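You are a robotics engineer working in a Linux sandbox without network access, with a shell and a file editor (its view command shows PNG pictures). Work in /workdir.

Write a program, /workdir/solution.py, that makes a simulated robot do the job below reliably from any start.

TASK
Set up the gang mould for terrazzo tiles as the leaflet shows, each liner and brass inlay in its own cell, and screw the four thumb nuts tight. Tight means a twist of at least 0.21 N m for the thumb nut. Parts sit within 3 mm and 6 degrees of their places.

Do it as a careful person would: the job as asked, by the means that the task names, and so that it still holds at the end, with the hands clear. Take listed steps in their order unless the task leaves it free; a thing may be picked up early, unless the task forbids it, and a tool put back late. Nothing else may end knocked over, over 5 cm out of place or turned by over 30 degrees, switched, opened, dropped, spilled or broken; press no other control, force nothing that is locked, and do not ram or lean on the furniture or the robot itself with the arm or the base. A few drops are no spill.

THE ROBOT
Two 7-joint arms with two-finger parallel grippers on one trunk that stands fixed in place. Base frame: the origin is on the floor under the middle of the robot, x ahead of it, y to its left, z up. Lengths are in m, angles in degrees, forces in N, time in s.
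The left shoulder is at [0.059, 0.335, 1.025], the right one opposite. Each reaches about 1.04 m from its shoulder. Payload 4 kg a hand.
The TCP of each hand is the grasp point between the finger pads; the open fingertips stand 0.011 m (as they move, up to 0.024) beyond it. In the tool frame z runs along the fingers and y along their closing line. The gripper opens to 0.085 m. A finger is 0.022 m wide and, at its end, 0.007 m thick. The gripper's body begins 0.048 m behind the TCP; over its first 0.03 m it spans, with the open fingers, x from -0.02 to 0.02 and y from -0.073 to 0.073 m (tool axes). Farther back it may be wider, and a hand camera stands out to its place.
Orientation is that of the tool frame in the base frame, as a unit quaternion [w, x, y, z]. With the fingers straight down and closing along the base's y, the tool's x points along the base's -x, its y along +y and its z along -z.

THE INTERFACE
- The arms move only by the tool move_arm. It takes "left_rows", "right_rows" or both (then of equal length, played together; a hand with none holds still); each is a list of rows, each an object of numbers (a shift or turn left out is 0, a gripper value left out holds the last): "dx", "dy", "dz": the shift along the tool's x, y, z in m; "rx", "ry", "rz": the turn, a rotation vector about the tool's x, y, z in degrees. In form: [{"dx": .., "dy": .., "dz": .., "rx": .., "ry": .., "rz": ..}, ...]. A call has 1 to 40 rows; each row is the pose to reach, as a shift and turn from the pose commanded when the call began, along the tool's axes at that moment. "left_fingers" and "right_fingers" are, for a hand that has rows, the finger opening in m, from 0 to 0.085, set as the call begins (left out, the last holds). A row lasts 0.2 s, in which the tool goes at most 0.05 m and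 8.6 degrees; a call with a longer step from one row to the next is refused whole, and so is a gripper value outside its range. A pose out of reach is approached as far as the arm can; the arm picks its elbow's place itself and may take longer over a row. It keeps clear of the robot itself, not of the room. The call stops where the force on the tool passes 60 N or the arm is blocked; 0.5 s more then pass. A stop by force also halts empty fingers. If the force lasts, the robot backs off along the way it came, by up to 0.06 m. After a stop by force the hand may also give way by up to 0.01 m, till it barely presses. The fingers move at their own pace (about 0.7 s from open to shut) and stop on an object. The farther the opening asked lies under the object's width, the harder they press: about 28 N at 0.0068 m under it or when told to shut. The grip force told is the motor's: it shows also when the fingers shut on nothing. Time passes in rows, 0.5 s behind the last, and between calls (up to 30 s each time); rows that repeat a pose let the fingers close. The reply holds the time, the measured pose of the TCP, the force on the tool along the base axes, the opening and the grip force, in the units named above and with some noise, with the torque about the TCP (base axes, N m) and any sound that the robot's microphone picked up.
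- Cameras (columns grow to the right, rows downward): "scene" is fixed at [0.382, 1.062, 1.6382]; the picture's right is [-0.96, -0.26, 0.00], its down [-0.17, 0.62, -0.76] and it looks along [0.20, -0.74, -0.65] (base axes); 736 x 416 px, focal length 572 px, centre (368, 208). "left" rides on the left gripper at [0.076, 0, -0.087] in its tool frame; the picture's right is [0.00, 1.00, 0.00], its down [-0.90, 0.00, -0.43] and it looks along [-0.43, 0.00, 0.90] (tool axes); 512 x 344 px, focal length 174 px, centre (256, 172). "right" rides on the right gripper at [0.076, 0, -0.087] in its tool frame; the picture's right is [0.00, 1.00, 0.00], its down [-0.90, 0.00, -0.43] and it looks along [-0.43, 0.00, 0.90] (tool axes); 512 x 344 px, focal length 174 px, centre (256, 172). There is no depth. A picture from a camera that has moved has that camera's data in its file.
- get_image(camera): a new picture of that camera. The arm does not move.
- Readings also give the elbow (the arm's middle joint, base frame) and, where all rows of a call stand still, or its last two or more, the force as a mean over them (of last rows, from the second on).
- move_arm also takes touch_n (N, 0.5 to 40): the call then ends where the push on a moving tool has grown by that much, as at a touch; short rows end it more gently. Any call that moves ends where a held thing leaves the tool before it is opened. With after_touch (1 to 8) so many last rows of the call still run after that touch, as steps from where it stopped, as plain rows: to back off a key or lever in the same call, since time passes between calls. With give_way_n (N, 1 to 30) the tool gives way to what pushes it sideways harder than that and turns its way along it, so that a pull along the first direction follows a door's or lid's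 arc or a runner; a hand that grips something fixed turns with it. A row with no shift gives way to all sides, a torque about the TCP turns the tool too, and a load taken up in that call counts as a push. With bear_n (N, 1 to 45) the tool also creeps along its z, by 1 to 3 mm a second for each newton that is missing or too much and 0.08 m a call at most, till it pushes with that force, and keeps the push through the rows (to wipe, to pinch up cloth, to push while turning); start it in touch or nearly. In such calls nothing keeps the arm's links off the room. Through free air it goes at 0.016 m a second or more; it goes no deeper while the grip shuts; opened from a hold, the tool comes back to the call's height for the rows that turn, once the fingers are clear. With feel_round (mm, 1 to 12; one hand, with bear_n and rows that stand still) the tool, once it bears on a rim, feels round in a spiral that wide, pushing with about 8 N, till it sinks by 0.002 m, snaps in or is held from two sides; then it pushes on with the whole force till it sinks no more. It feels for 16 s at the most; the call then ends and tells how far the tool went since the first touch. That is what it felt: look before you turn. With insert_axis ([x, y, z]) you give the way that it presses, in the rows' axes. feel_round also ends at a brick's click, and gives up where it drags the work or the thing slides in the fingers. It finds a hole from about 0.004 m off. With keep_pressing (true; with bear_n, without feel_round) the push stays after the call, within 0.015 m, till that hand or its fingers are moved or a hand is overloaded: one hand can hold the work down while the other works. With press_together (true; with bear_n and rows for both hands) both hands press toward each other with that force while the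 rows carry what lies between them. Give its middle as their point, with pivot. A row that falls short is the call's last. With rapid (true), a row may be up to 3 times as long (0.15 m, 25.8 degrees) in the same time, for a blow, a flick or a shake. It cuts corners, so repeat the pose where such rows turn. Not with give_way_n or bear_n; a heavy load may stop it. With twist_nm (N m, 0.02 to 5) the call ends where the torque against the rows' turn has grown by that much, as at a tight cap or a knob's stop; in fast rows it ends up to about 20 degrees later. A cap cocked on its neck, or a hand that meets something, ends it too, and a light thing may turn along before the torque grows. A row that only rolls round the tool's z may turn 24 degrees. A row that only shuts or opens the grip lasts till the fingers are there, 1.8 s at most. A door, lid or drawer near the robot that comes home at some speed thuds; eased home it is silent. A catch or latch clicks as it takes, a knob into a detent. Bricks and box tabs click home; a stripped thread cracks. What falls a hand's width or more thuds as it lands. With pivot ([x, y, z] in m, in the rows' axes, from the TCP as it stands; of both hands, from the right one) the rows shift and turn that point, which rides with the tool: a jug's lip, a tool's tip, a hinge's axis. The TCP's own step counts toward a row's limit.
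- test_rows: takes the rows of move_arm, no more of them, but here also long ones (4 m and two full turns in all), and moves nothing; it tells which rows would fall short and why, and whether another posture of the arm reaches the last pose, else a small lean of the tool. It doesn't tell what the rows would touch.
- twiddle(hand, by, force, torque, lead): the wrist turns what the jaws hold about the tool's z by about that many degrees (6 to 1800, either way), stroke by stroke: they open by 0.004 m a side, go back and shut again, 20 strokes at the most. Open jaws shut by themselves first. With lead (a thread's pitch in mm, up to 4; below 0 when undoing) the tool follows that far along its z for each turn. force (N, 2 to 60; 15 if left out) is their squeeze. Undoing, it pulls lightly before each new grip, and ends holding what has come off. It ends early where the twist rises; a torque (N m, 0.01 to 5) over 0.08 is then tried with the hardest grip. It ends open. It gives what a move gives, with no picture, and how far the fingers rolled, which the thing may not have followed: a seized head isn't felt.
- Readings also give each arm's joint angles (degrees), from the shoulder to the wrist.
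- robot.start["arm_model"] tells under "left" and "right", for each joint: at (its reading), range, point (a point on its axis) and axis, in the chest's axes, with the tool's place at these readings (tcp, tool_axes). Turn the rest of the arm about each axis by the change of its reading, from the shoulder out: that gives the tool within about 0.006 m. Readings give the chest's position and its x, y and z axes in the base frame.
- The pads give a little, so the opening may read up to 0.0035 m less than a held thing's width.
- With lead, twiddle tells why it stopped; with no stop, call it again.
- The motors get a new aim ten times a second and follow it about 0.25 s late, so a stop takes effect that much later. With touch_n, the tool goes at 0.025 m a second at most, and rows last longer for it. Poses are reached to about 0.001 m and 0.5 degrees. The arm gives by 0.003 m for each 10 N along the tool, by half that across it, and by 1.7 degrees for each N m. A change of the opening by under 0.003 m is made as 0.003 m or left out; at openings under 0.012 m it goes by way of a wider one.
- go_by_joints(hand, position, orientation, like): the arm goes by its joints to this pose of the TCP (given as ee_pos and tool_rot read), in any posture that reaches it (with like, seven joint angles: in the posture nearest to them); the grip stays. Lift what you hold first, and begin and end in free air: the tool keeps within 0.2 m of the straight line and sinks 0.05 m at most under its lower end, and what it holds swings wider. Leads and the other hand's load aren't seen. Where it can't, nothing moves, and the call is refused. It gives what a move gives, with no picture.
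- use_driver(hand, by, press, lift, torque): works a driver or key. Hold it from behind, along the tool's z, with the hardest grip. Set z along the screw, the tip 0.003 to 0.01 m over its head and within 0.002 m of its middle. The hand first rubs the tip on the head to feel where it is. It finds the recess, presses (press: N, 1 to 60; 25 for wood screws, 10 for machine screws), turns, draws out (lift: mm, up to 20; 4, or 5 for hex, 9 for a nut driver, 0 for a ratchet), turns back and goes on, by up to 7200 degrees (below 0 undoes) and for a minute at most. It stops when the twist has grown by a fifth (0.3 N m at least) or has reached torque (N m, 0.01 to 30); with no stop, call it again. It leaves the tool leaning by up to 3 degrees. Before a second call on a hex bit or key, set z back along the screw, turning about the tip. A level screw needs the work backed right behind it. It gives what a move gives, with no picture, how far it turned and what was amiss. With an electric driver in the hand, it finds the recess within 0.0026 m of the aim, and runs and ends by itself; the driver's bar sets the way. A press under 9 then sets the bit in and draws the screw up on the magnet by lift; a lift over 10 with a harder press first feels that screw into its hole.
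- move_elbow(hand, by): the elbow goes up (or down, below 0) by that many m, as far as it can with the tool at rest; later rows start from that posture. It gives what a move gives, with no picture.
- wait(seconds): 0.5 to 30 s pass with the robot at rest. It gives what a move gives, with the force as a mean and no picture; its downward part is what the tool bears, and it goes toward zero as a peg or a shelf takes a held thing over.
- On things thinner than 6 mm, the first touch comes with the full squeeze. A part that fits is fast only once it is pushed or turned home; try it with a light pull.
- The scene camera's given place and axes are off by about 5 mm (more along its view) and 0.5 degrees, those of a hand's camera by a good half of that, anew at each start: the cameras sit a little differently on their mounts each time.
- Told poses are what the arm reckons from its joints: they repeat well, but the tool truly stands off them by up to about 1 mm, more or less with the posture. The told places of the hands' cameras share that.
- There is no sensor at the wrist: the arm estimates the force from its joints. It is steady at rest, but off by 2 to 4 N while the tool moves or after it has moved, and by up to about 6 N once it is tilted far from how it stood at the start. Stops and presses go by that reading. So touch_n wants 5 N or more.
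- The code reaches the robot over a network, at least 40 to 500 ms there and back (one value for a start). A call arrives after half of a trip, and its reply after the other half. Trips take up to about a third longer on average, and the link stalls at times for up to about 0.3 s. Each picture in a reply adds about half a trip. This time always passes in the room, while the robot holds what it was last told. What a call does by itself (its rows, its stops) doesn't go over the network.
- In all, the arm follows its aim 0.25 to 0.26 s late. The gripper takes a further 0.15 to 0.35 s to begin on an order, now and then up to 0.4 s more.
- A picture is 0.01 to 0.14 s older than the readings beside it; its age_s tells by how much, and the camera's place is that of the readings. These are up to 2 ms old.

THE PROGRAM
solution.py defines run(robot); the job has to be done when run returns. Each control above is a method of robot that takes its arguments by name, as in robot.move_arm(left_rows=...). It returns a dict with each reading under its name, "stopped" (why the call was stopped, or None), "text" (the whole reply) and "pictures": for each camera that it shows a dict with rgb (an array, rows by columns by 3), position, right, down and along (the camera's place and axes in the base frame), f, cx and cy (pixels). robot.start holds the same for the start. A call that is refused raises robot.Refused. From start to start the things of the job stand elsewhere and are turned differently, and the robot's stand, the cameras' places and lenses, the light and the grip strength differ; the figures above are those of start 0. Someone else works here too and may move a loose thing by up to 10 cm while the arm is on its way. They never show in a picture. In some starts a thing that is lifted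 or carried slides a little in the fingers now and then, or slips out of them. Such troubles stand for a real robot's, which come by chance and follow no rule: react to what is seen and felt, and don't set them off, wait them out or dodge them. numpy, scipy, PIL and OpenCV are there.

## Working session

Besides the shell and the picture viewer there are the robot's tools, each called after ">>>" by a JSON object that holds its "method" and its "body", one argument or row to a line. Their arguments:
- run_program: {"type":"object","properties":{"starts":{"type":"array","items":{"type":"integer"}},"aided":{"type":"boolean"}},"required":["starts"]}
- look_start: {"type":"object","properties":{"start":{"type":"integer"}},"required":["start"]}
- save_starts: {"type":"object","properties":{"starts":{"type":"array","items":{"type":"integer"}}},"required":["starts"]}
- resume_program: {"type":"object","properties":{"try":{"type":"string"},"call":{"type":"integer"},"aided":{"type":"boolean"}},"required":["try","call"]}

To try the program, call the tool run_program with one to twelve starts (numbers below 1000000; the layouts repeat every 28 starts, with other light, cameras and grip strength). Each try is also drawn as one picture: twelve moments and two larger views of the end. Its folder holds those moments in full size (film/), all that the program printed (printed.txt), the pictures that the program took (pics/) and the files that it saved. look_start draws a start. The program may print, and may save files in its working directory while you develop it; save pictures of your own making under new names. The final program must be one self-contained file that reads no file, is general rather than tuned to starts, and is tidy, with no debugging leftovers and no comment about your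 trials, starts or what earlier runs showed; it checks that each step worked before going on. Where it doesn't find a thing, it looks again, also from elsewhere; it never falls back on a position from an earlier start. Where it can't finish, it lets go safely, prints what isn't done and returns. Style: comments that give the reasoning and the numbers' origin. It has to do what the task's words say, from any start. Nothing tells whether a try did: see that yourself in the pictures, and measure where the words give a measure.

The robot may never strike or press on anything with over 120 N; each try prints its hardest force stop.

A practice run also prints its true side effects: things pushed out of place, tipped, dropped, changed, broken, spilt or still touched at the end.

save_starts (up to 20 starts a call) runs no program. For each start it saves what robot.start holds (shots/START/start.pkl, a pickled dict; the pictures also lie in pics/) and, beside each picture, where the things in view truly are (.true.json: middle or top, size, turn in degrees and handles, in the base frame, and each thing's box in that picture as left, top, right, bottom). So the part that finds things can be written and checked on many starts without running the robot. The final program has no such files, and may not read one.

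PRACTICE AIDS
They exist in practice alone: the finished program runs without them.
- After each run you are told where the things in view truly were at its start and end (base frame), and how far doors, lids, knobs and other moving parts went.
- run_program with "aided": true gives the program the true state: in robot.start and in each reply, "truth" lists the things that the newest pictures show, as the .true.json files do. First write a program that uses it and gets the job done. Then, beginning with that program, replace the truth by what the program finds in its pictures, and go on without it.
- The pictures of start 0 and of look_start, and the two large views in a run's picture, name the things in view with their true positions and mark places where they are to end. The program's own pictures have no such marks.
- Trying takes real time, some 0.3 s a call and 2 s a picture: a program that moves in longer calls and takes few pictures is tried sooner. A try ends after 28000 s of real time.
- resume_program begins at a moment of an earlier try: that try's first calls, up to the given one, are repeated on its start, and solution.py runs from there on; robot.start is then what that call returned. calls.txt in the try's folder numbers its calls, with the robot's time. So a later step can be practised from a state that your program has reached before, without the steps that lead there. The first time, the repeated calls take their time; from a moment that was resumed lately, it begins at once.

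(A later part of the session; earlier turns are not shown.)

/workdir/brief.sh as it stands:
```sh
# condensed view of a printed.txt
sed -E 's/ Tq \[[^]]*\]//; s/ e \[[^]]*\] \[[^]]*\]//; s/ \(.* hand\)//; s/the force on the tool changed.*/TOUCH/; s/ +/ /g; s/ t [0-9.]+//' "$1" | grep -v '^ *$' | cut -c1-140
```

>>> {"method": "run_program", "body": {
  "starts": [163,164,165,166,167,168,169,170,171,172,173,174]
}}

```text
start 163: the program ran to its end; ended at 1900 s after 835 calls; force stops 0; side effects: none; picture: runs/045_start163/film.png
truly, at the start (base frame, m): gang mould base middle [0.749, 0.145, 0.767], turned -90.0 degrees; slotted side middle [0.716, 0.362, 0.771], turned -2.0 degrees; clamp strap middle [0.722, 0.533, 0.761], turned -2.0 degrees; slotted side middle [0.718, 0.419, 0.771], turned -2.0 degrees; clamp strap middle [0.72, 0.476, 0.761], turned -2.0 degrees; divider middle [0.585, -0.095, 0.77], turned -90.0 degrees; divider middle [0.635, -0.095, 0.77], turned -90.0 degrees; divider middle [0.685, -0.095, 0.77], turned -90.0 degrees; divider middle [0.735, -0.095, 0.77], turned -90.0 degrees; divider middle [0.785, -0.095, 0.77], turned -90.0 degrees; round inlay middle [0.867, -0.182, 0.749], turned 5.0 degrees; red liner middle [0.59, 0.106, 0.756], turned -90.0 degrees; square inlay middle [0.565, -0.194, 0.758], turned 133.0 degrees; blue liner middle [0.59, 0.262, 0.756], turned -90.0 degrees; green liner middle [0.618, 0.016, 0.755], turned -151.0 degrees; hexagon inlay middle [0.532, -0.087, 0.754], turned 177.0 degrees
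truly, at the end (base frame, m): gang mould base middle [0.724, 0.163, 0.767], turned -90.0 degrees; slotted side middle [0.773, 0.163, 0.765], turned 90.0 degrees; clamp strap middle [0.773, 0.163, 0.783], turned -90.0 degrees; slotted side middle [0.674, 0.162, 0.765], turned -90.0 degrees; clamp strap middle [0.673, 0.162, 0.783], turned -90.0 degrees; divider middle [0.724, 0.278, 0.772], turned -179.0 degrees; divider middle [0.724, 0.22, 0.772], turned -179.0 degrees; divider middle [0.723, 0.162, 0.772], turned -179.0 degrees; divider middle [0.725, 0.104, 0.772], turned -179.0 degrees; divider middle [0.724, 0.046, 0.772], turned 1.0 degrees; round inlay middle [0.716, 0.249, 0.769], turned -25.0 degrees; red liner middle [0.724, 0.249, 0.758], turned -90.0 degrees; square inlay middle [0.716, 0.191, 0.769], turned 180.0 degrees; blue liner middle [0.724, 0.191, 0.758], turned -90.0 degrees; green liner middle [0.724, 0.133, 0.757], turned -90.0 degrees; hexagon inlay middle [0.716, 0.075, 0.769], turned 152.0 degrees
The mould is set up and its four nuts are tight.

start 164: the program ran to its end; ended at 2152 s after 890 calls; force stops 0; side effects: none; picture: runs/045_start164/film.png
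truly, at the start (base frame, m): gang mould base middle [0.749, 0.139, 0.767], turned -87.0 degrees; slotted side middle [0.69, 0.363, 0.771], turned 1.0 degrees; clamp strap middle [0.686, 0.534, 0.761], turned 1.0 degrees; slotted side middle [0.758, 0.417, 0.77], turned -176.0 degrees; clamp strap middle [0.687, 0.478, 0.761], turned 1.0 degrees; divider middle [0.585, -0.095, 0.77], turned -90.0 degrees; divider middle [0.635, -0.095, 0.77], turned -90.0 degrees; divider middle [0.685, -0.095, 0.77], turned -90.0 degrees; divider middle [0.735, -0.095, 0.77], turned -90.0 degrees; divider middle [0.785, -0.095, 0.77], turned -90.0 degrees; round inlay middle [0.835, -0.235, 0.755], turned -121.0 degrees; red liner middle [0.592, 0.114, 0.756], turned -92.0 degrees; square inlay middle [0.71, -0.172, 0.758], turned -124.0 degrees; blue liner middle [0.584, 0.264, 0.756], turned -177.0 degrees; green liner middle [0.569, 0.031, 0.755], turned 78.0 degrees; hexagon inlay middle [0.552, -0.175, 0.758], turned 45.0 degrees
truly, at the end (base frame, m): gang mould base middle [0.728, 0.15, 0.767], turned -91.0 degrees; slotted side middle [0.679, 0.15, 0.765], turned -90.0 degrees; clamp strap middle [0.778, 0.149, 0.783], turned -90.0 degrees; slotted side middle [0.779, 0.15, 0.765], turned 89.0 degrees; clamp strap middle [0.678, 0.15, 0.783], turned 90.0 degrees; divider middle [0.73, 0.266, 0.772], turned -1.0 degrees; divider middle [0.73, 0.208, 0.772], turned 179.0 degrees; divider middle [0.729, 0.15, 0.772], turned 180.0 degrees; divider middle [0.727, 0.092, 0.772], turned 179.0 degrees; divider middle [0.727, 0.034, 0.772], turned 0.0 degrees; round inlay middle [0.722, 0.237, 0.769], turned -121.0 degrees; red liner middle [0.729, 0.237, 0.758], turned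 -90.0 degrees; square inlay middle [0.721, 0.18, 0.769], turned -90.0 degrees; blue liner middle [0.729, 0.179, 0.758], turned -91.0 degrees; green liner middle [0.728, 0.121, 0.757], turned -90.0 degrees; hexagon inlay middle [0.719, 0.064, 0.769], turned 89.0 degrees
The mould is set up and its four nuts are tight.

start 165: the program ran to its end; ended at 1980 s after 904 calls; force stops 0; side effects: none; picture: runs/045_start165/film.png
truly, at the start (base frame, m): gang mould base middle [0.752, 0.031, 0.767], turned -89.0 degrees; slotted side middle [0.707, 0.265, 0.771], turned 3.0 degrees; clamp strap middle [0.697, 0.437, 0.761], turned 3.0 degrees; slotted side middle [0.704, 0.322, 0.771], turned 3.0 degrees; clamp strap middle [0.701, 0.38, 0.761], turned 3.0 degrees; divider middle [0.585, -0.195, 0.77], turned -90.0 degrees; divider middle [0.635, -0.195, 0.77], turned -90.0 degrees; divider middle [0.685, -0.195, 0.77], turned -90.0 degrees; divider middle [0.735, -0.195, 0.77], turned -90.0 degrees; divider middle [0.785, -0.195, 0.77], turned -90.0 degrees; round inlay middle [0.792, -0.277, 0.758], turned 98.0 degrees; red liner middle [0.566, -0.005, 0.756], turned -92.0 degrees; square inlay middle [0.547, -0.284, 0.758], turned -65.0 degrees; blue liner middle [0.606, 0.15, 0.756], turned -172.0 degrees; green liner middle [0.563, -0.083, 0.755], turned -92.0 degrees; hexagon inlay middle [0.53, -0.167, 0.754], turned -147.0 degrees
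truly, at the end (base frame, m): gang mould base middle [0.729, 0.056, 0.767], turned -83.0 degrees; slotted side middle [0.778, 0.062, 0.765], turned 98.0 degrees; clamp strap middle [0.778, 0.062, 0.783], turned -82.0 degrees; slotted side middle [0.679, 0.049, 0.765], turned -83.0 degrees; clamp strap middle [0.679, 0.049, 0.783], turned -83.0 degrees; divider middle [0.713, 0.17, 0.772], turned -173.0 degrees; divider middle [0.721, 0.113, 0.772], turned -173.0 degrees; divider middle [0.736, -0.002, 0.772], turned 7.0 degrees; divider middle [0.729, 0.055, 0.772], turned -173.0 degrees; divider middle [0.744, -0.059, 0.772], turned 7.0 degrees; round inlay middle [0.71, 0.14, 0.769], turned 134.0 degrees; red liner middle [0.717, 0.142, 0.758], turned -82.0 degrees; square inlay middle [0.718, 0.083, 0.769], turned 8.0 degrees; blue liner middle [0.725, 0.084, 0.758], turned -82.0 degrees; green liner middle [0.732, 0.027, 0.757], turned -82.0 degrees; hexagon inlay middle [0.733, -0.032, 0.769], turned 38.0 degrees
400 s: stopped in row 3 (right hand): the held thing left the tool; the commanded pose is now the measured one
The mould is set up and its four nuts are tight.

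start 166: the program ran to its end; ended at 2060 s after 945 calls; force stops 0; side effects: none; picture: runs/045_start166/film.png
truly, at the start (base frame, m): gang mould base middle [0.748, 0.01, 0.767], turned -83.0 degrees; slotted side middle [0.685, 0.214, 0.771], turned 0.0 degrees; clamp strap middle [0.685, 0.386, 0.761], turned 0.0 degrees; slotted side middle [0.685, 0.271, 0.771], turned 0.0 degrees; clamp strap middle [0.685, 0.329, 0.761], turned 0.0 degrees; divider middle [0.585, -0.245, 0.77], turned -90.0 degrees; divider middle [0.635, -0.245, 0.77], turned -90.0 degrees; divider middle [0.685, -0.245, 0.77], turned -90.0 degrees; divider middle [0.735, -0.245, 0.77], turned -90.0 degrees; divider middle [0.785, -0.245, 0.77], turned -90.0 degrees; round inlay middle [0.534, -0.315, 0.755], turned 68.0 degrees; red liner middle [0.567, -0.038, 0.756], turned -90.0 degrees; square inlay middle [0.546, -0.222, 0.758], turned 25.0 degrees; blue liner middle [0.567, 0.118, 0.756], turned -90.0 degrees; green liner middle [0.567, -0.116, 0.755], turned -90.0 degrees; hexagon inlay middle [0.818, -0.34, 0.758], turned 170.0 degrees
truly, at the end (base frame, m): gang mould base middle [0.723, 0.021, 0.767], turned -82.0 degrees; slotted side middle [0.773, 0.028, 0.765], turned 98.0 degrees; clamp strap middle [0.773, 0.027, 0.783], turned -82.0 degrees; slotted side middle [0.673, 0.013, 0.765], turned -82.0 degrees; clamp strap middle [0.673, 0.014, 0.783], turned -82.0 degrees; divider middle [0.705, 0.135, 0.772], turned 8.0 degrees; divider middle [0.732, -0.037, 0.772], turned 8.0 degrees; divider middle [0.724, 0.02, 0.772], turned 8.0 degrees; divider middle [0.715, 0.078, 0.772], turned -172.0 degrees; divider middle [0.741, -0.094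, 0.772], turned 9.0 degrees; round inlay middle [0.703, 0.105, 0.769], turned 99.0 degrees; red liner middle [0.711, 0.106, 0.758], turned -81.0 degrees; square inlay middle [0.71, 0.048, 0.769], turned -171.0 degrees; blue liner middle [0.718, 0.049, 0.758], turned -81.0 degrees; green liner middle [0.727, -0.008, 0.757], turned -82.0 degrees; hexagon inlay middle [0.727, -0.066, 0.769], turned 158.0 degrees
462 s: stopped in row 1 (left hand): the held thing left the tool; the commanded pose is now the measured one
890 s: stopped in row 3 (left hand): the held thing left the tool; the commanded pose is now the measured one
The mould is set up and its four nuts are tight.

start 167: the program ran to its end; ended at 4313 s after 1794 calls; force stops 0; side effects: none; picture: runs/045_start167/film.png
truly, at the start (base frame, m): gang mould base middle [0.752, 0.145, 0.767], turned -84.0 degrees; slotted side middle [0.685, 0.364, 0.771], turned 0.0 degrees; clamp strap middle [0.685, 0.536, 0.761], turned 0.0 degrees; slotted side middle [0.685, 0.421, 0.771], turned 0.0 degrees; clamp strap middle [0.685, 0.479, 0.761], turned 0.0 degrees; divider middle [0.585, -0.095, 0.77], turned -90.0 degrees; divider middle [0.635, -0.095, 0.77], turned -90.0 degrees; divider middle [0.685, -0.095, 0.77], turned -90.0 degrees; divider middle [0.735, -0.095, 0.77], turned -90.0 degrees; divider middle [0.785, -0.095, 0.77], turned -90.0 degrees; round inlay middle [0.765, -0.184, 0.758], turned -90.0 degrees; red liner middle [0.614, 0.107, 0.756], turned 176.0 degrees; square inlay middle [0.537, -0.111, 0.756], turned 90.0 degrees; blue liner middle [0.59, 0.262, 0.756], turned -90.0 degrees; green liner middle [0.59, 0.028, 0.755], turned -90.0 degrees; hexagon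 inlay middle [0.846, -0.206, 0.749], turned 147.0 degrees
truly, at the end (base frame, m): gang mould base middle [0.74, 0.153, 0.767], turned -85.0 degrees; slotted side middle [0.79, 0.158, 0.765], turned 95.0 degrees; clamp strap middle [0.79, 0.158, 0.783], turned -85.0 degrees; slotted side middle [0.69, 0.148, 0.765], turned -85.0 degrees; clamp strap middle [0.69, 0.15, 0.783], turned -85.0 degrees; divider middle [0.728, 0.269, 0.772], turned -174.0 degrees; divider middle [0.734, 0.211, 0.772], turned -174.0 degrees; divider middle [0.74, 0.154, 0.772], turned -174.0 degrees; divider middle [0.745, 0.096, 0.772], turned -175.0 degrees; divider middle [0.751, 0.038, 0.772], turned -174.0 degrees; round inlay middle [0.724, 0.239, 0.769], turned -40.0 degrees; red liner middle [0.732, 0.24, 0.758], turned -85.0 degrees; square inlay middle [0.729, 0.182, 0.769], turned 95.0 degrees; blue liner middle [0.737, 0.183, 0.758], turned -85.0 degrees; green liner middle [0.742, 0.125, 0.757], turned -84.0 degrees; hexagon inlay middle [0.74, 0.066, 0.769], turned 155.0 degrees
1006 s: the fingers did not close on the thumb nut
1937 s: thumb nut 4 does not get tight
2544 s: no way was found to bring the thumb nut 4
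2987 s: no way was found to bring the thumb nut 4
3489 s: no way was found to bring the thumb nut 4
3929 s: no way was found to bring the thumb nut 4
4272 s: no way was found to bring the thumb nut 4
Giving up: no way was found to bring the thumb nut 4
Not done: thumb nut 4

start 168: the program ran to its end; ended at 2152 s after 980 calls; force stops 0; side effects: none; picture: runs/045_start168/film.png
truly, at the start (base frame, m): gang mould base middle [0.754, 0.025, 0.767], turned -89.0 degrees; slotted side middle [0.689, 0.262, 0.771], turned 2.0 degrees; clamp strap middle [0.684, 0.434, 0.761], turned 2.0 degrees; slotted side middle [0.688, 0.319, 0.771], turned 2.0 degrees; clamp strap middle [0.686, 0.377, 0.761], turned 2.0 degrees; divider middle [0.585, -0.195, 0.77], turned -90.0 degrees; divider middle [0.635, -0.195, 0.77], turned -90.0 degrees; divider middle [0.685, -0.195, 0.77], turned -90.0 degrees; divider middle [0.735, -0.195, 0.77], turned -90.0 degrees; divider middle [0.785, -0.195, 0.77], turned -90.0 degrees; round inlay middle [0.765, -0.284, 0.758], turned -90.0 degrees; red liner middle [0.531, -0.081, 0.755], turned 14.0 degrees; square inlay middle [0.536, -0.179, 0.755], turned -13.0 degrees; blue liner middle [0.574, 0.166, 0.756], turned -86.0 degrees; green liner middle [0.61, -0.07, 0.755], turned -14.0 degrees; hexagon inlay middle [0.814, -0.287, 0.758], turned -91.0 degrees
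truly, at the end (base frame, m): gang mould base middle [0.743, 0.041, 0.767], turned -83.0 degrees; slotted side middle [0.694, 0.035, 0.765], turned -83.0 degrees; clamp strap middle [0.694, 0.035, 0.783], turned -83.0 degrees; slotted side middle [0.793, 0.047, 0.765], turned 97.0 degrees; clamp strap middle [0.793, 0.047, 0.783], turned -83.0 degrees; divider middle [0.729, 0.156, 0.772], turned -173.0 degrees; divider middle [0.735, 0.098, 0.772], turned -173.0 degrees; divider middle [0.751, -0.017, 0.772], turned 7.0 degrees; divider middle [0.744, 0.041, 0.772], turned -173.0 degrees; divider middle [0.758, -0.075, 0.772], turned -173.0 degrees; round inlay middle [0.725, 0.127, 0.769], turned -38.0 degrees; red liner middle [0.733, 0.128, 0.758], turned -82.0 degrees; square inlay middle [0.732, 0.069, 0.769], turned -173.0 degrees; blue liner middle [0.739, 0.07, 0.758], turned -83.0 degrees; green liner middle [0.746, 0.012, 0.757], turned -83.0 degrees; hexagon inlay middle [0.747, -0.047, 0.769], turned -82.0 degrees
The mould is set up and its four nuts are tight.

start 169: the program ran to its end; ended at 2204 s after 879 calls; force stops 0; side effects: none; picture: runs/045_start169/film.png
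truly, at the start (base frame, m): gang mould base middle [0.745, 0.014, 0.767], turned -89.0 degrees; slotted side middle [0.685, 0.214, 0.771], turned 0.0 degrees; clamp strap middle [0.685, 0.386, 0.761], turned 0.0 degrees; slotted side middle [0.685, 0.271, 0.771], turned 0.0 degrees; clamp strap middle [0.685, 0.329, 0.761], turned 0.0 degrees; divider middle [0.585, -0.245, 0.77], turned -90.0 degrees; divider middle [0.635, -0.245, 0.77], turned -90.0 degrees; divider middle [0.685, -0.245, 0.77], turned -90.0 degrees; divider middle [0.735, -0.245, 0.77], turned -90.0 degrees; divider middle [0.785, -0.245, 0.77], turned -90.0 degrees; round inlay middle [0.566, -0.34, 0.758], turned -28.0 degrees; red liner middle [0.59, -0.044, 0.756], turned -90.0 degrees; square inlay middle [0.626, -0.333, 0.758], turned -78.0 degrees; blue liner middle [0.617, 0.1, 0.756], turned -19.0 degrees; green liner middle [0.602, -0.135, 0.755], turned 75.0 degrees; hexagon inlay middle [0.735, -0.349, 0.758], turned 159.0 degrees
truly, at the end (base frame, m): gang mould base middle [0.74, -0.011, 0.767], turned -97.0 degrees; slotted side middle [0.789, -0.018, 0.765], turned 83.0 degrees; clamp strap middle [0.79, -0.018, 0.783], turned -97.0 degrees; slotted side middle [0.69, -0.004, 0.765], turned -97.0 degrees; clamp strap middle [0.69, -0.006, 0.783], turned -97.0 degrees; divider middle [0.755, 0.104, 0.772], turned -7.0 degrees; divider middle [0.733, -0.069, 0.772], turned -8.0 degrees; divider middle [0.748, 0.046, 0.772], turned -7.0 degrees; divider middle [0.74, -0.011, 0.772], turned -8.0 degrees; divider middle [0.726, -0.126, 0.772], turned -8.0 degrees; round inlay middle [0.744, 0.077, 0.769], turned 54.0 degrees; red liner middle [0.751, 0.075, 0.758], turned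 -97.0 degrees; square inlay middle [0.737, 0.018, 0.769], turned -7.0 degrees; blue liner middle [0.744, 0.018, 0.758], turned -97.0 degrees; green liner middle [0.737, -0.04, 0.757], turned -97.0 degrees; hexagon inlay middle [0.722, -0.097, 0.769], turned -97.0 degrees
The mould is set up and its four nuts are tight.

start 170: the program ran to its end; ended at 1895 s after 843 calls; force stops 0; side effects: none; picture: runs/045_start170/film.png
truly, at the start (base frame, m): gang mould base middle [0.747, 0.001, 0.767], turned -95.0 degrees; slotted side middle [0.712, 0.209, 0.771], turned -1.0 degrees; clamp strap middle [0.715, 0.381, 0.761], turned -1.0 degrees; slotted side middle [0.713, 0.266, 0.771], turned -1.0 degrees; clamp strap middle [0.714, 0.324, 0.761], turned -1.0 degrees; divider middle [0.585, -0.245, 0.77], turned -90.0 degrees; divider middle [0.635, -0.245, 0.77], turned -90.0 degrees; divider middle [0.685, -0.245, 0.77], turned -90.0 degrees; divider middle [0.735, -0.245, 0.77], turned -90.0 degrees; divider middle [0.785, -0.245, 0.77], turned -90.0 degrees; round inlay middle [0.606, -0.329, 0.758], turned -143.0 degrees; red liner middle [0.568, -0.057, 0.756], turned 71.0 degrees; square inlay middle [0.536, -0.27, 0.755], turned 1.0 degrees; blue liner middle [0.572, 0.106, 0.756], turned -86.0 degrees; green liner middle [0.587, -0.128, 0.755], turned -86.0 degrees; hexagon inlay middle [0.685, -0.334, 0.758], turned -90.0 degrees
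truly, at the end (base frame, m): gang mould base middle [0.714, 0.014, 0.767], turned -86.0 degrees; slotted side middle [0.663, 0.01, 0.765], turned -86.0 degrees; clamp strap middle [0.763, 0.018, 0.783], turned -86.0 degrees; slotted side middle [0.764, 0.016, 0.765], turned 94.0 degrees; clamp strap middle [0.664, 0.01, 0.783], turned -86.0 degrees; divider middle [0.707, 0.129, 0.772], turned 4.0 degrees; divider middle [0.715, 0.013, 0.772], turned 4.0 degrees; divider middle [0.719, -0.045, 0.772], turned 4.0 degrees; divider middle [0.711, 0.071, 0.772], turned -176.0 degrees; divider middle [0.722, -0.102, 0.772], turned 4.0 degrees; round inlay middle [0.701, 0.101, 0.769], turned 147.0 degrees; red liner middle [0.708, 0.101, 0.758], turned -86.0 degrees; square inlay middle [0.704, 0.041, 0.769], turned -175.0 degrees; blue liner middle [0.712, 0.042, 0.758], turned -85.0 degrees; green liner middle [0.716, -0.016, 0.757], turned -86.0 degrees; hexagon inlay middle [0.712, -0.074, 0.769], turned -27.0 degrees
The mould is set up and its four nuts are tight.

start 171: the program ran to its end; ended at 2186 s after 940 calls; force stops 0; side effects: none; picture: runs/045_start171/film.png
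truly, at the start (base frame, m): gang mould base middle [0.74, -0.057, 0.767], turned -92.0 degrees; slotted side middle [0.685, 0.164, 0.771], turned 0.0 degrees; clamp strap middle [0.685, 0.336, 0.761], turned 0.0 degrees; slotted side middle [0.685, 0.221, 0.771], turned 0.0 degrees; clamp strap middle [0.685, 0.279, 0.761], turned 0.0 degrees; divider middle [0.585, -0.295, 0.77], turned -90.0 degrees; divider middle [0.635, -0.295, 0.77], turned -90.0 degrees; divider middle [0.685, -0.295, 0.77], turned -90.0 degrees; divider middle [0.735, -0.295, 0.77], turned -90.0 degrees; divider middle [0.785, -0.295, 0.77], turned -90.0 degrees; round inlay middle [0.804, -0.414, 0.758], turned -140.0 degrees; red liner middle [0.588, -0.096, 0.756], turned -91.0 degrees; square inlay middle [0.605, -0.384, 0.758], turned -90.0 degrees; blue liner middle [0.55, 0.067, 0.756], turned 35.0 degrees; green liner middle [0.587, -0.174, 0.755], turned -91.0 degrees; hexagon inlay middle [0.531, -0.385, 0.755], turned 108.0 degrees
truly, at the end (base frame, m): gang mould base middle [0.725, -0.077, 0.767], turned -93.0 degrees; slotted side middle [0.776, -0.078, 0.765], turned 87.0 degrees; clamp strap middle [0.776, -0.08, 0.783], turned 88.0 degrees; slotted side middle [0.676, -0.074, 0.765], turned -93.0 degrees; clamp strap middle [0.676, -0.074, 0.783], turned -93.0 degrees; divider middle [0.729, -0.018, 0.772], turned -3.0 degrees; divider middle [0.722, -0.134, 0.772], turned -3.0 degrees; divider middle [0.727, -0.076, 0.772], turned -3.0 degrees; divider middle [0.731, 0.04, 0.772], turned -2.0 degrees; divider middle [0.72, -0.192, 0.772], turned -2.0 degrees; round inlay middle [0.722, 0.011, 0.769], turned -126.0 degrees; red liner middle [0.73, 0.011, 0.758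], turned -93.0 degrees; square inlay middle [0.719, -0.046, 0.769], turned 177.0 degrees; blue liner middle [0.727, -0.047, 0.758], turned -93.0 degrees; green liner middle [0.725, -0.105, 0.757], turned -93.0 degrees; hexagon inlay middle [0.714, -0.163, 0.769], turned 87.0 degrees
370 s: stopped in row 3 (right hand): the held thing left the tool; the commanded pose is now the measured one
562 s: stopped in row 4 (left hand): the held thing left the tool; the commanded pose is now the measured one
The mould is set up and its four nuts are tight.

start 172: the program ran to its end; ended at 2005 s after 857 calls; force stops 0; side effects: none; picture: runs/045_start172/film.png
truly, at the start (base frame, m): gang mould base middle [0.751, 0.055, 0.767], turned -94.0 degrees; slotted side middle [0.672, 0.26, 0.771], turned 0.0 degrees; clamp strap middle [0.672, 0.432, 0.761], turned 0.0 degrees; slotted side middle [0.672, 0.317, 0.771], turned 0.0 degrees; clamp strap middle [0.672, 0.375, 0.761], turned 0.0 degrees; divider middle [0.585, -0.195, 0.77], turned -90.0 degrees; divider middle [0.635, -0.195, 0.77], turned -90.0 degrees; divider middle [0.685, -0.195, 0.77], turned -90.0 degrees; divider middle [0.735, -0.195, 0.77], turned -90.0 degrees; divider middle [0.785, -0.195, 0.77], turned -90.0 degrees; round inlay middle [0.75, -0.292, 0.758], turned -179.0 degrees; red liner middle [0.57, 0.002, 0.756], turned -91.0 degrees; square inlay middle [0.567, -0.316, 0.758], turned -128.0 degrees; blue liner middle [0.593, 0.158, 0.756], turned 57.0 degrees; green liner middle [0.568, -0.076, 0.755], turned -91.0 degrees; hexagon inlay middle [0.84, -0.325, 0.754], turned 100.0 degrees
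truly, at the end (base frame, m): gang mould base middle [0.725, 0.068, 0.767], turned -86.0 degrees; slotted side middle [0.675, 0.065, 0.765], turned -86.0 degrees; clamp strap middle [0.775, 0.071, 0.783], turned -86.0 degrees; slotted side middle [0.774, 0.071, 0.765], turned 94.0 degrees; clamp strap middle [0.675, 0.064, 0.783], turned -86.0 degrees; divider middle [0.718, 0.184, 0.772], turned -176.0 degrees; divider middle [0.722, 0.126, 0.772], turned -177.0 degrees; divider middle [0.729, 0.011, 0.772], turned 3.0 degrees; divider middle [0.724, 0.068, 0.772], turned -177.0 degrees; divider middle [0.732, -0.047, 0.772], turned 3.0 degrees; round inlay middle [0.712, 0.155, 0.769], turned 126.0 degrees; red liner middle [0.719, 0.155, 0.758], turned -87.0 degrees; square inlay middle [0.714, 0.098, 0.769], turned -178.0 degrees; blue liner middle [0.723, 0.098, 0.758], turned -88.0 degrees; green liner middle [0.727, 0.039, 0.757], turned -86.0 degrees; hexagon inlay middle [0.722, -0.018, 0.769], turned 93.0 degrees
The mould is set up and its four nuts are tight.

start 173: the program ran to its end; ended at 1972 s after 834 calls; force stops 0; side effects: none; picture: runs/045_start173/film.png
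truly, at the start (base frame, m): gang mould base middle [0.746, 0.105, 0.767], turned -86.0 degrees; slotted side middle [0.695, 0.313, 0.771], turned -3.0 degrees; clamp strap middle [0.704, 0.484, 0.761], turned -3.0 degrees; slotted side middle [0.698, 0.37, 0.771], turned -3.0 degrees; clamp strap middle [0.701, 0.427, 0.761], turned -3.0 degrees; divider middle [0.585, -0.145, 0.77], turned -90.0 degrees; divider middle [0.635, -0.145, 0.77], turned -90.0 degrees; divider middle [0.685, -0.145, 0.77], turned -90.0 degrees; divider middle [0.735, -0.145, 0.77], turned -90.0 degrees; divider middle [0.785, -0.145, 0.77], turned -90.0 degrees; round inlay middle [0.844, -0.229, 0.749], turned -122.0 degrees; red liner middle [0.589, 0.058, 0.756], turned -84.0 degrees; square inlay middle [0.532, -0.256, 0.755], turned 62.0 degrees; blue liner middle [0.572, 0.2, 0.756], turned 127.0 degrees; green liner middle [0.593, -0.034, 0.755], turned -87.0 degrees; hexagon inlay middle [0.685, -0.234, 0.758], turned -90.0 degrees
truly, at the end (base frame, m): gang mould base middle [0.722, 0.117, 0.767], turned -86.0 degrees; slotted side middle [0.772, 0.12, 0.765], turned 94.0 degrees; clamp strap middle [0.772, 0.121, 0.783], turned -86.0 degrees; slotted side middle [0.672, 0.113, 0.765], turned -86.0 degrees; clamp strap middle [0.671, 0.114, 0.783], turned -86.0 degrees; divider middle [0.715, 0.232, 0.772], turned -176.0 degrees; divider middle [0.718, 0.175, 0.772], turned -176.0 degrees; divider middle [0.722, 0.117, 0.772], turned -176.0 degrees; divider middle [0.727, 0.059, 0.772], turned -176.0 degrees; divider middle [0.73, 0.001, 0.772], turned 5.0 degrees; round inlay middle [0.709, 0.203, 0.769], turned -103.0 degrees; red liner middle [0.716, 0.203, 0.758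], turned -86.0 degrees; square inlay middle [0.713, 0.145, 0.769], turned 93.0 degrees; blue liner middle [0.72, 0.145, 0.758], turned -85.0 degrees; green liner middle [0.724, 0.088, 0.757], turned -85.0 degrees; hexagon inlay middle [0.721, 0.029, 0.769], turned 154.0 degrees
The mould is set up and its four nuts are tight.

start 174: the program ran to its end; ended at 1942 s after 828 calls; force stops 0; side effects: none; picture: runs/045_start174/film.png
truly, at the start (base frame, m): gang mould base middle [0.749, 0.145, 0.767], turned -92.0 degrees; slotted side middle [0.685, 0.364, 0.771], turned 0.0 degrees; clamp strap middle [0.685, 0.536, 0.761], turned 0.0 degrees; slotted side middle [0.685, 0.421, 0.771], turned 0.0 degrees; clamp strap middle [0.685, 0.479, 0.761], turned 0.0 degrees; divider middle [0.585, -0.095, 0.77], turned -90.0 degrees; divider middle [0.635, -0.095, 0.77], turned -90.0 degrees; divider middle [0.685, -0.095, 0.77], turned -90.0 degrees; divider middle [0.735, -0.095, 0.77], turned -90.0 degrees; divider middle [0.785, -0.095, 0.77], turned -90.0 degrees; round inlay middle [0.765, -0.184, 0.758], turned -90.0 degrees; red liner middle [0.59, 0.106, 0.756], turned -90.0 degrees; square inlay middle [0.538, -0.06, 0.756], turned 32.0 degrees; blue liner middle [0.546, 0.269, 0.756], turned 128.0 degrees; green liner middle [0.59, 0.028, 0.755], turned -90.0 degrees; hexagon inlay middle [0.882, -0.207, 0.749], turned 0.0 degrees
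truly, at the end (base frame, m): gang mould base middle [0.722, 0.157, 0.767], turned -90.0 degrees; slotted side middle [0.772, 0.157, 0.765], turned 90.0 degrees; clamp strap middle [0.772, 0.156, 0.783], turned -90.0 degrees; slotted side middle [0.672, 0.158, 0.765], turned -90.0 degrees; clamp strap middle [0.673, 0.158, 0.783], turned 90.0 degrees; divider middle [0.724, 0.273, 0.772], turned -1.0 degrees; divider middle [0.723, 0.215, 0.772], turned -1.0 degrees; divider middle [0.723, 0.157, 0.772], turned 180.0 degrees; divider middle [0.723, 0.099, 0.772], turned 179.0 degrees; divider middle [0.721, 0.041, 0.772], turned 0.0 degrees; round inlay middle [0.715, 0.244, 0.769], turned -15.0 degrees; red liner middle [0.723, 0.244, 0.758], turned -90.0 degrees; square inlay middle [0.714, 0.187, 0.769], turned 1.0 degrees; blue liner middle [0.722, 0.186, 0.758], turned -91.0 degrees; green liner middle [0.723, 0.128, 0.757], turned -90.0 degrees; hexagon inlay middle [0.714, 0.071, 0.769], turned -31.0 degrees
The mould is set up and its four nuts are tight.
```

```bash
cd /workdir && cp solution.py final_b.py && ls src && wc -l src/* && cat runs/045_start167/printed.txt && cat pv.py && cat tr.sh && head -3 runs/045_start167/calls.txt | cut -c1-300; ls runs/045_start167/pics | wc -l
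```

```text
10_geometry.py
20_models.py
25_kinds.py
30_vision.py
35_find.py
37_strays.py
40_arms.py
50_plan.py
55_seats.py
60_bench.py
70_job.py
80_run.py
   226 src/10_geometry.py
   139 src/20_models.py
   107 src/25_kinds.py
   280 src/30_vision.py
   244 src/35_find.py
   178 src/37_strays.py
   203 src/40_arms.py
   358 src/50_plan.py
    67 src/55_seats.py
   234 src/60_bench.py
   558 src/70_job.py
    12 src/80_run.py
  2606 total
1006 s: the fingers did not close on the thumb nut
1937 s: thumb nut 4 does not get tight
2544 s: no way was found to bring the thumb nut 4
2987 s: no way was found to bring the thumb nut 4
3489 s: no way was found to bring the thumb nut 4
3929 s: no way was found to bring the thumb nut 4
4272 s: no way was found to bring the thumb nut 4
Giving up: no way was found to bring the thumb nut 4
Not done: thumb nut 4
# pv.py RUN T0 T1 [every]: montage of the program's pictures taken between two robot times
import sys,glob,os,cv2,numpy as np
run,t0,t1=sys.argv[1],float(sys.argv[2]),float(sys.argv[3])
F=sorted(glob.glob(f'/workdir/runs/{run}/pics/*.png'),key=lambda f:int(os.path.basename(f).split('_')[0]))
F=[f for f in F if not os.path.basename(f).startswith('000')]
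C=[l.split() for l in open(f'/workdir/runs/{run}/calls.txt') if 'get_image' in l]
print(len(F),len(C))
o=[]
for f,c in zip(F,C):
    if t0<=float(c[1])<=t1:
        im=cv2.imread(f); cv2.putText(im,f'{c[0]} {c[1]}s '+os.path.basename(f),(5,18),0,0.55,(0,255,255),2); o.append(im)
o=o[:12]
while len(o)%3: o.append(np.zeros_like(o[0]))
cv2.imwrite('/workdir/v/a.png',np.vstack([np.hstack(o[i:i+3]) for i in range(0,len(o),3)]))
# tr.sh RUN FROM TO : condensed trace between two call numbers
bash brief.sh runs/$1/trace.txt | awk -v a=$2 -v b=$3 '/look/{n=$3+0} n>=a&&n<=b' | grep -v 'found\|^stroke\|traces' | sed -E 's/ F \[[^]]*\]//; s/: it sank and bears.*/ SANK/; s/ cpu.*//' | awk '/look/{printf "%s", $3 " "; next}{print}' | cut -c1-140
1 3.3 s go_by_joints
2 6.2 s go_by_joints
3 8.3 s move_arm
882
```

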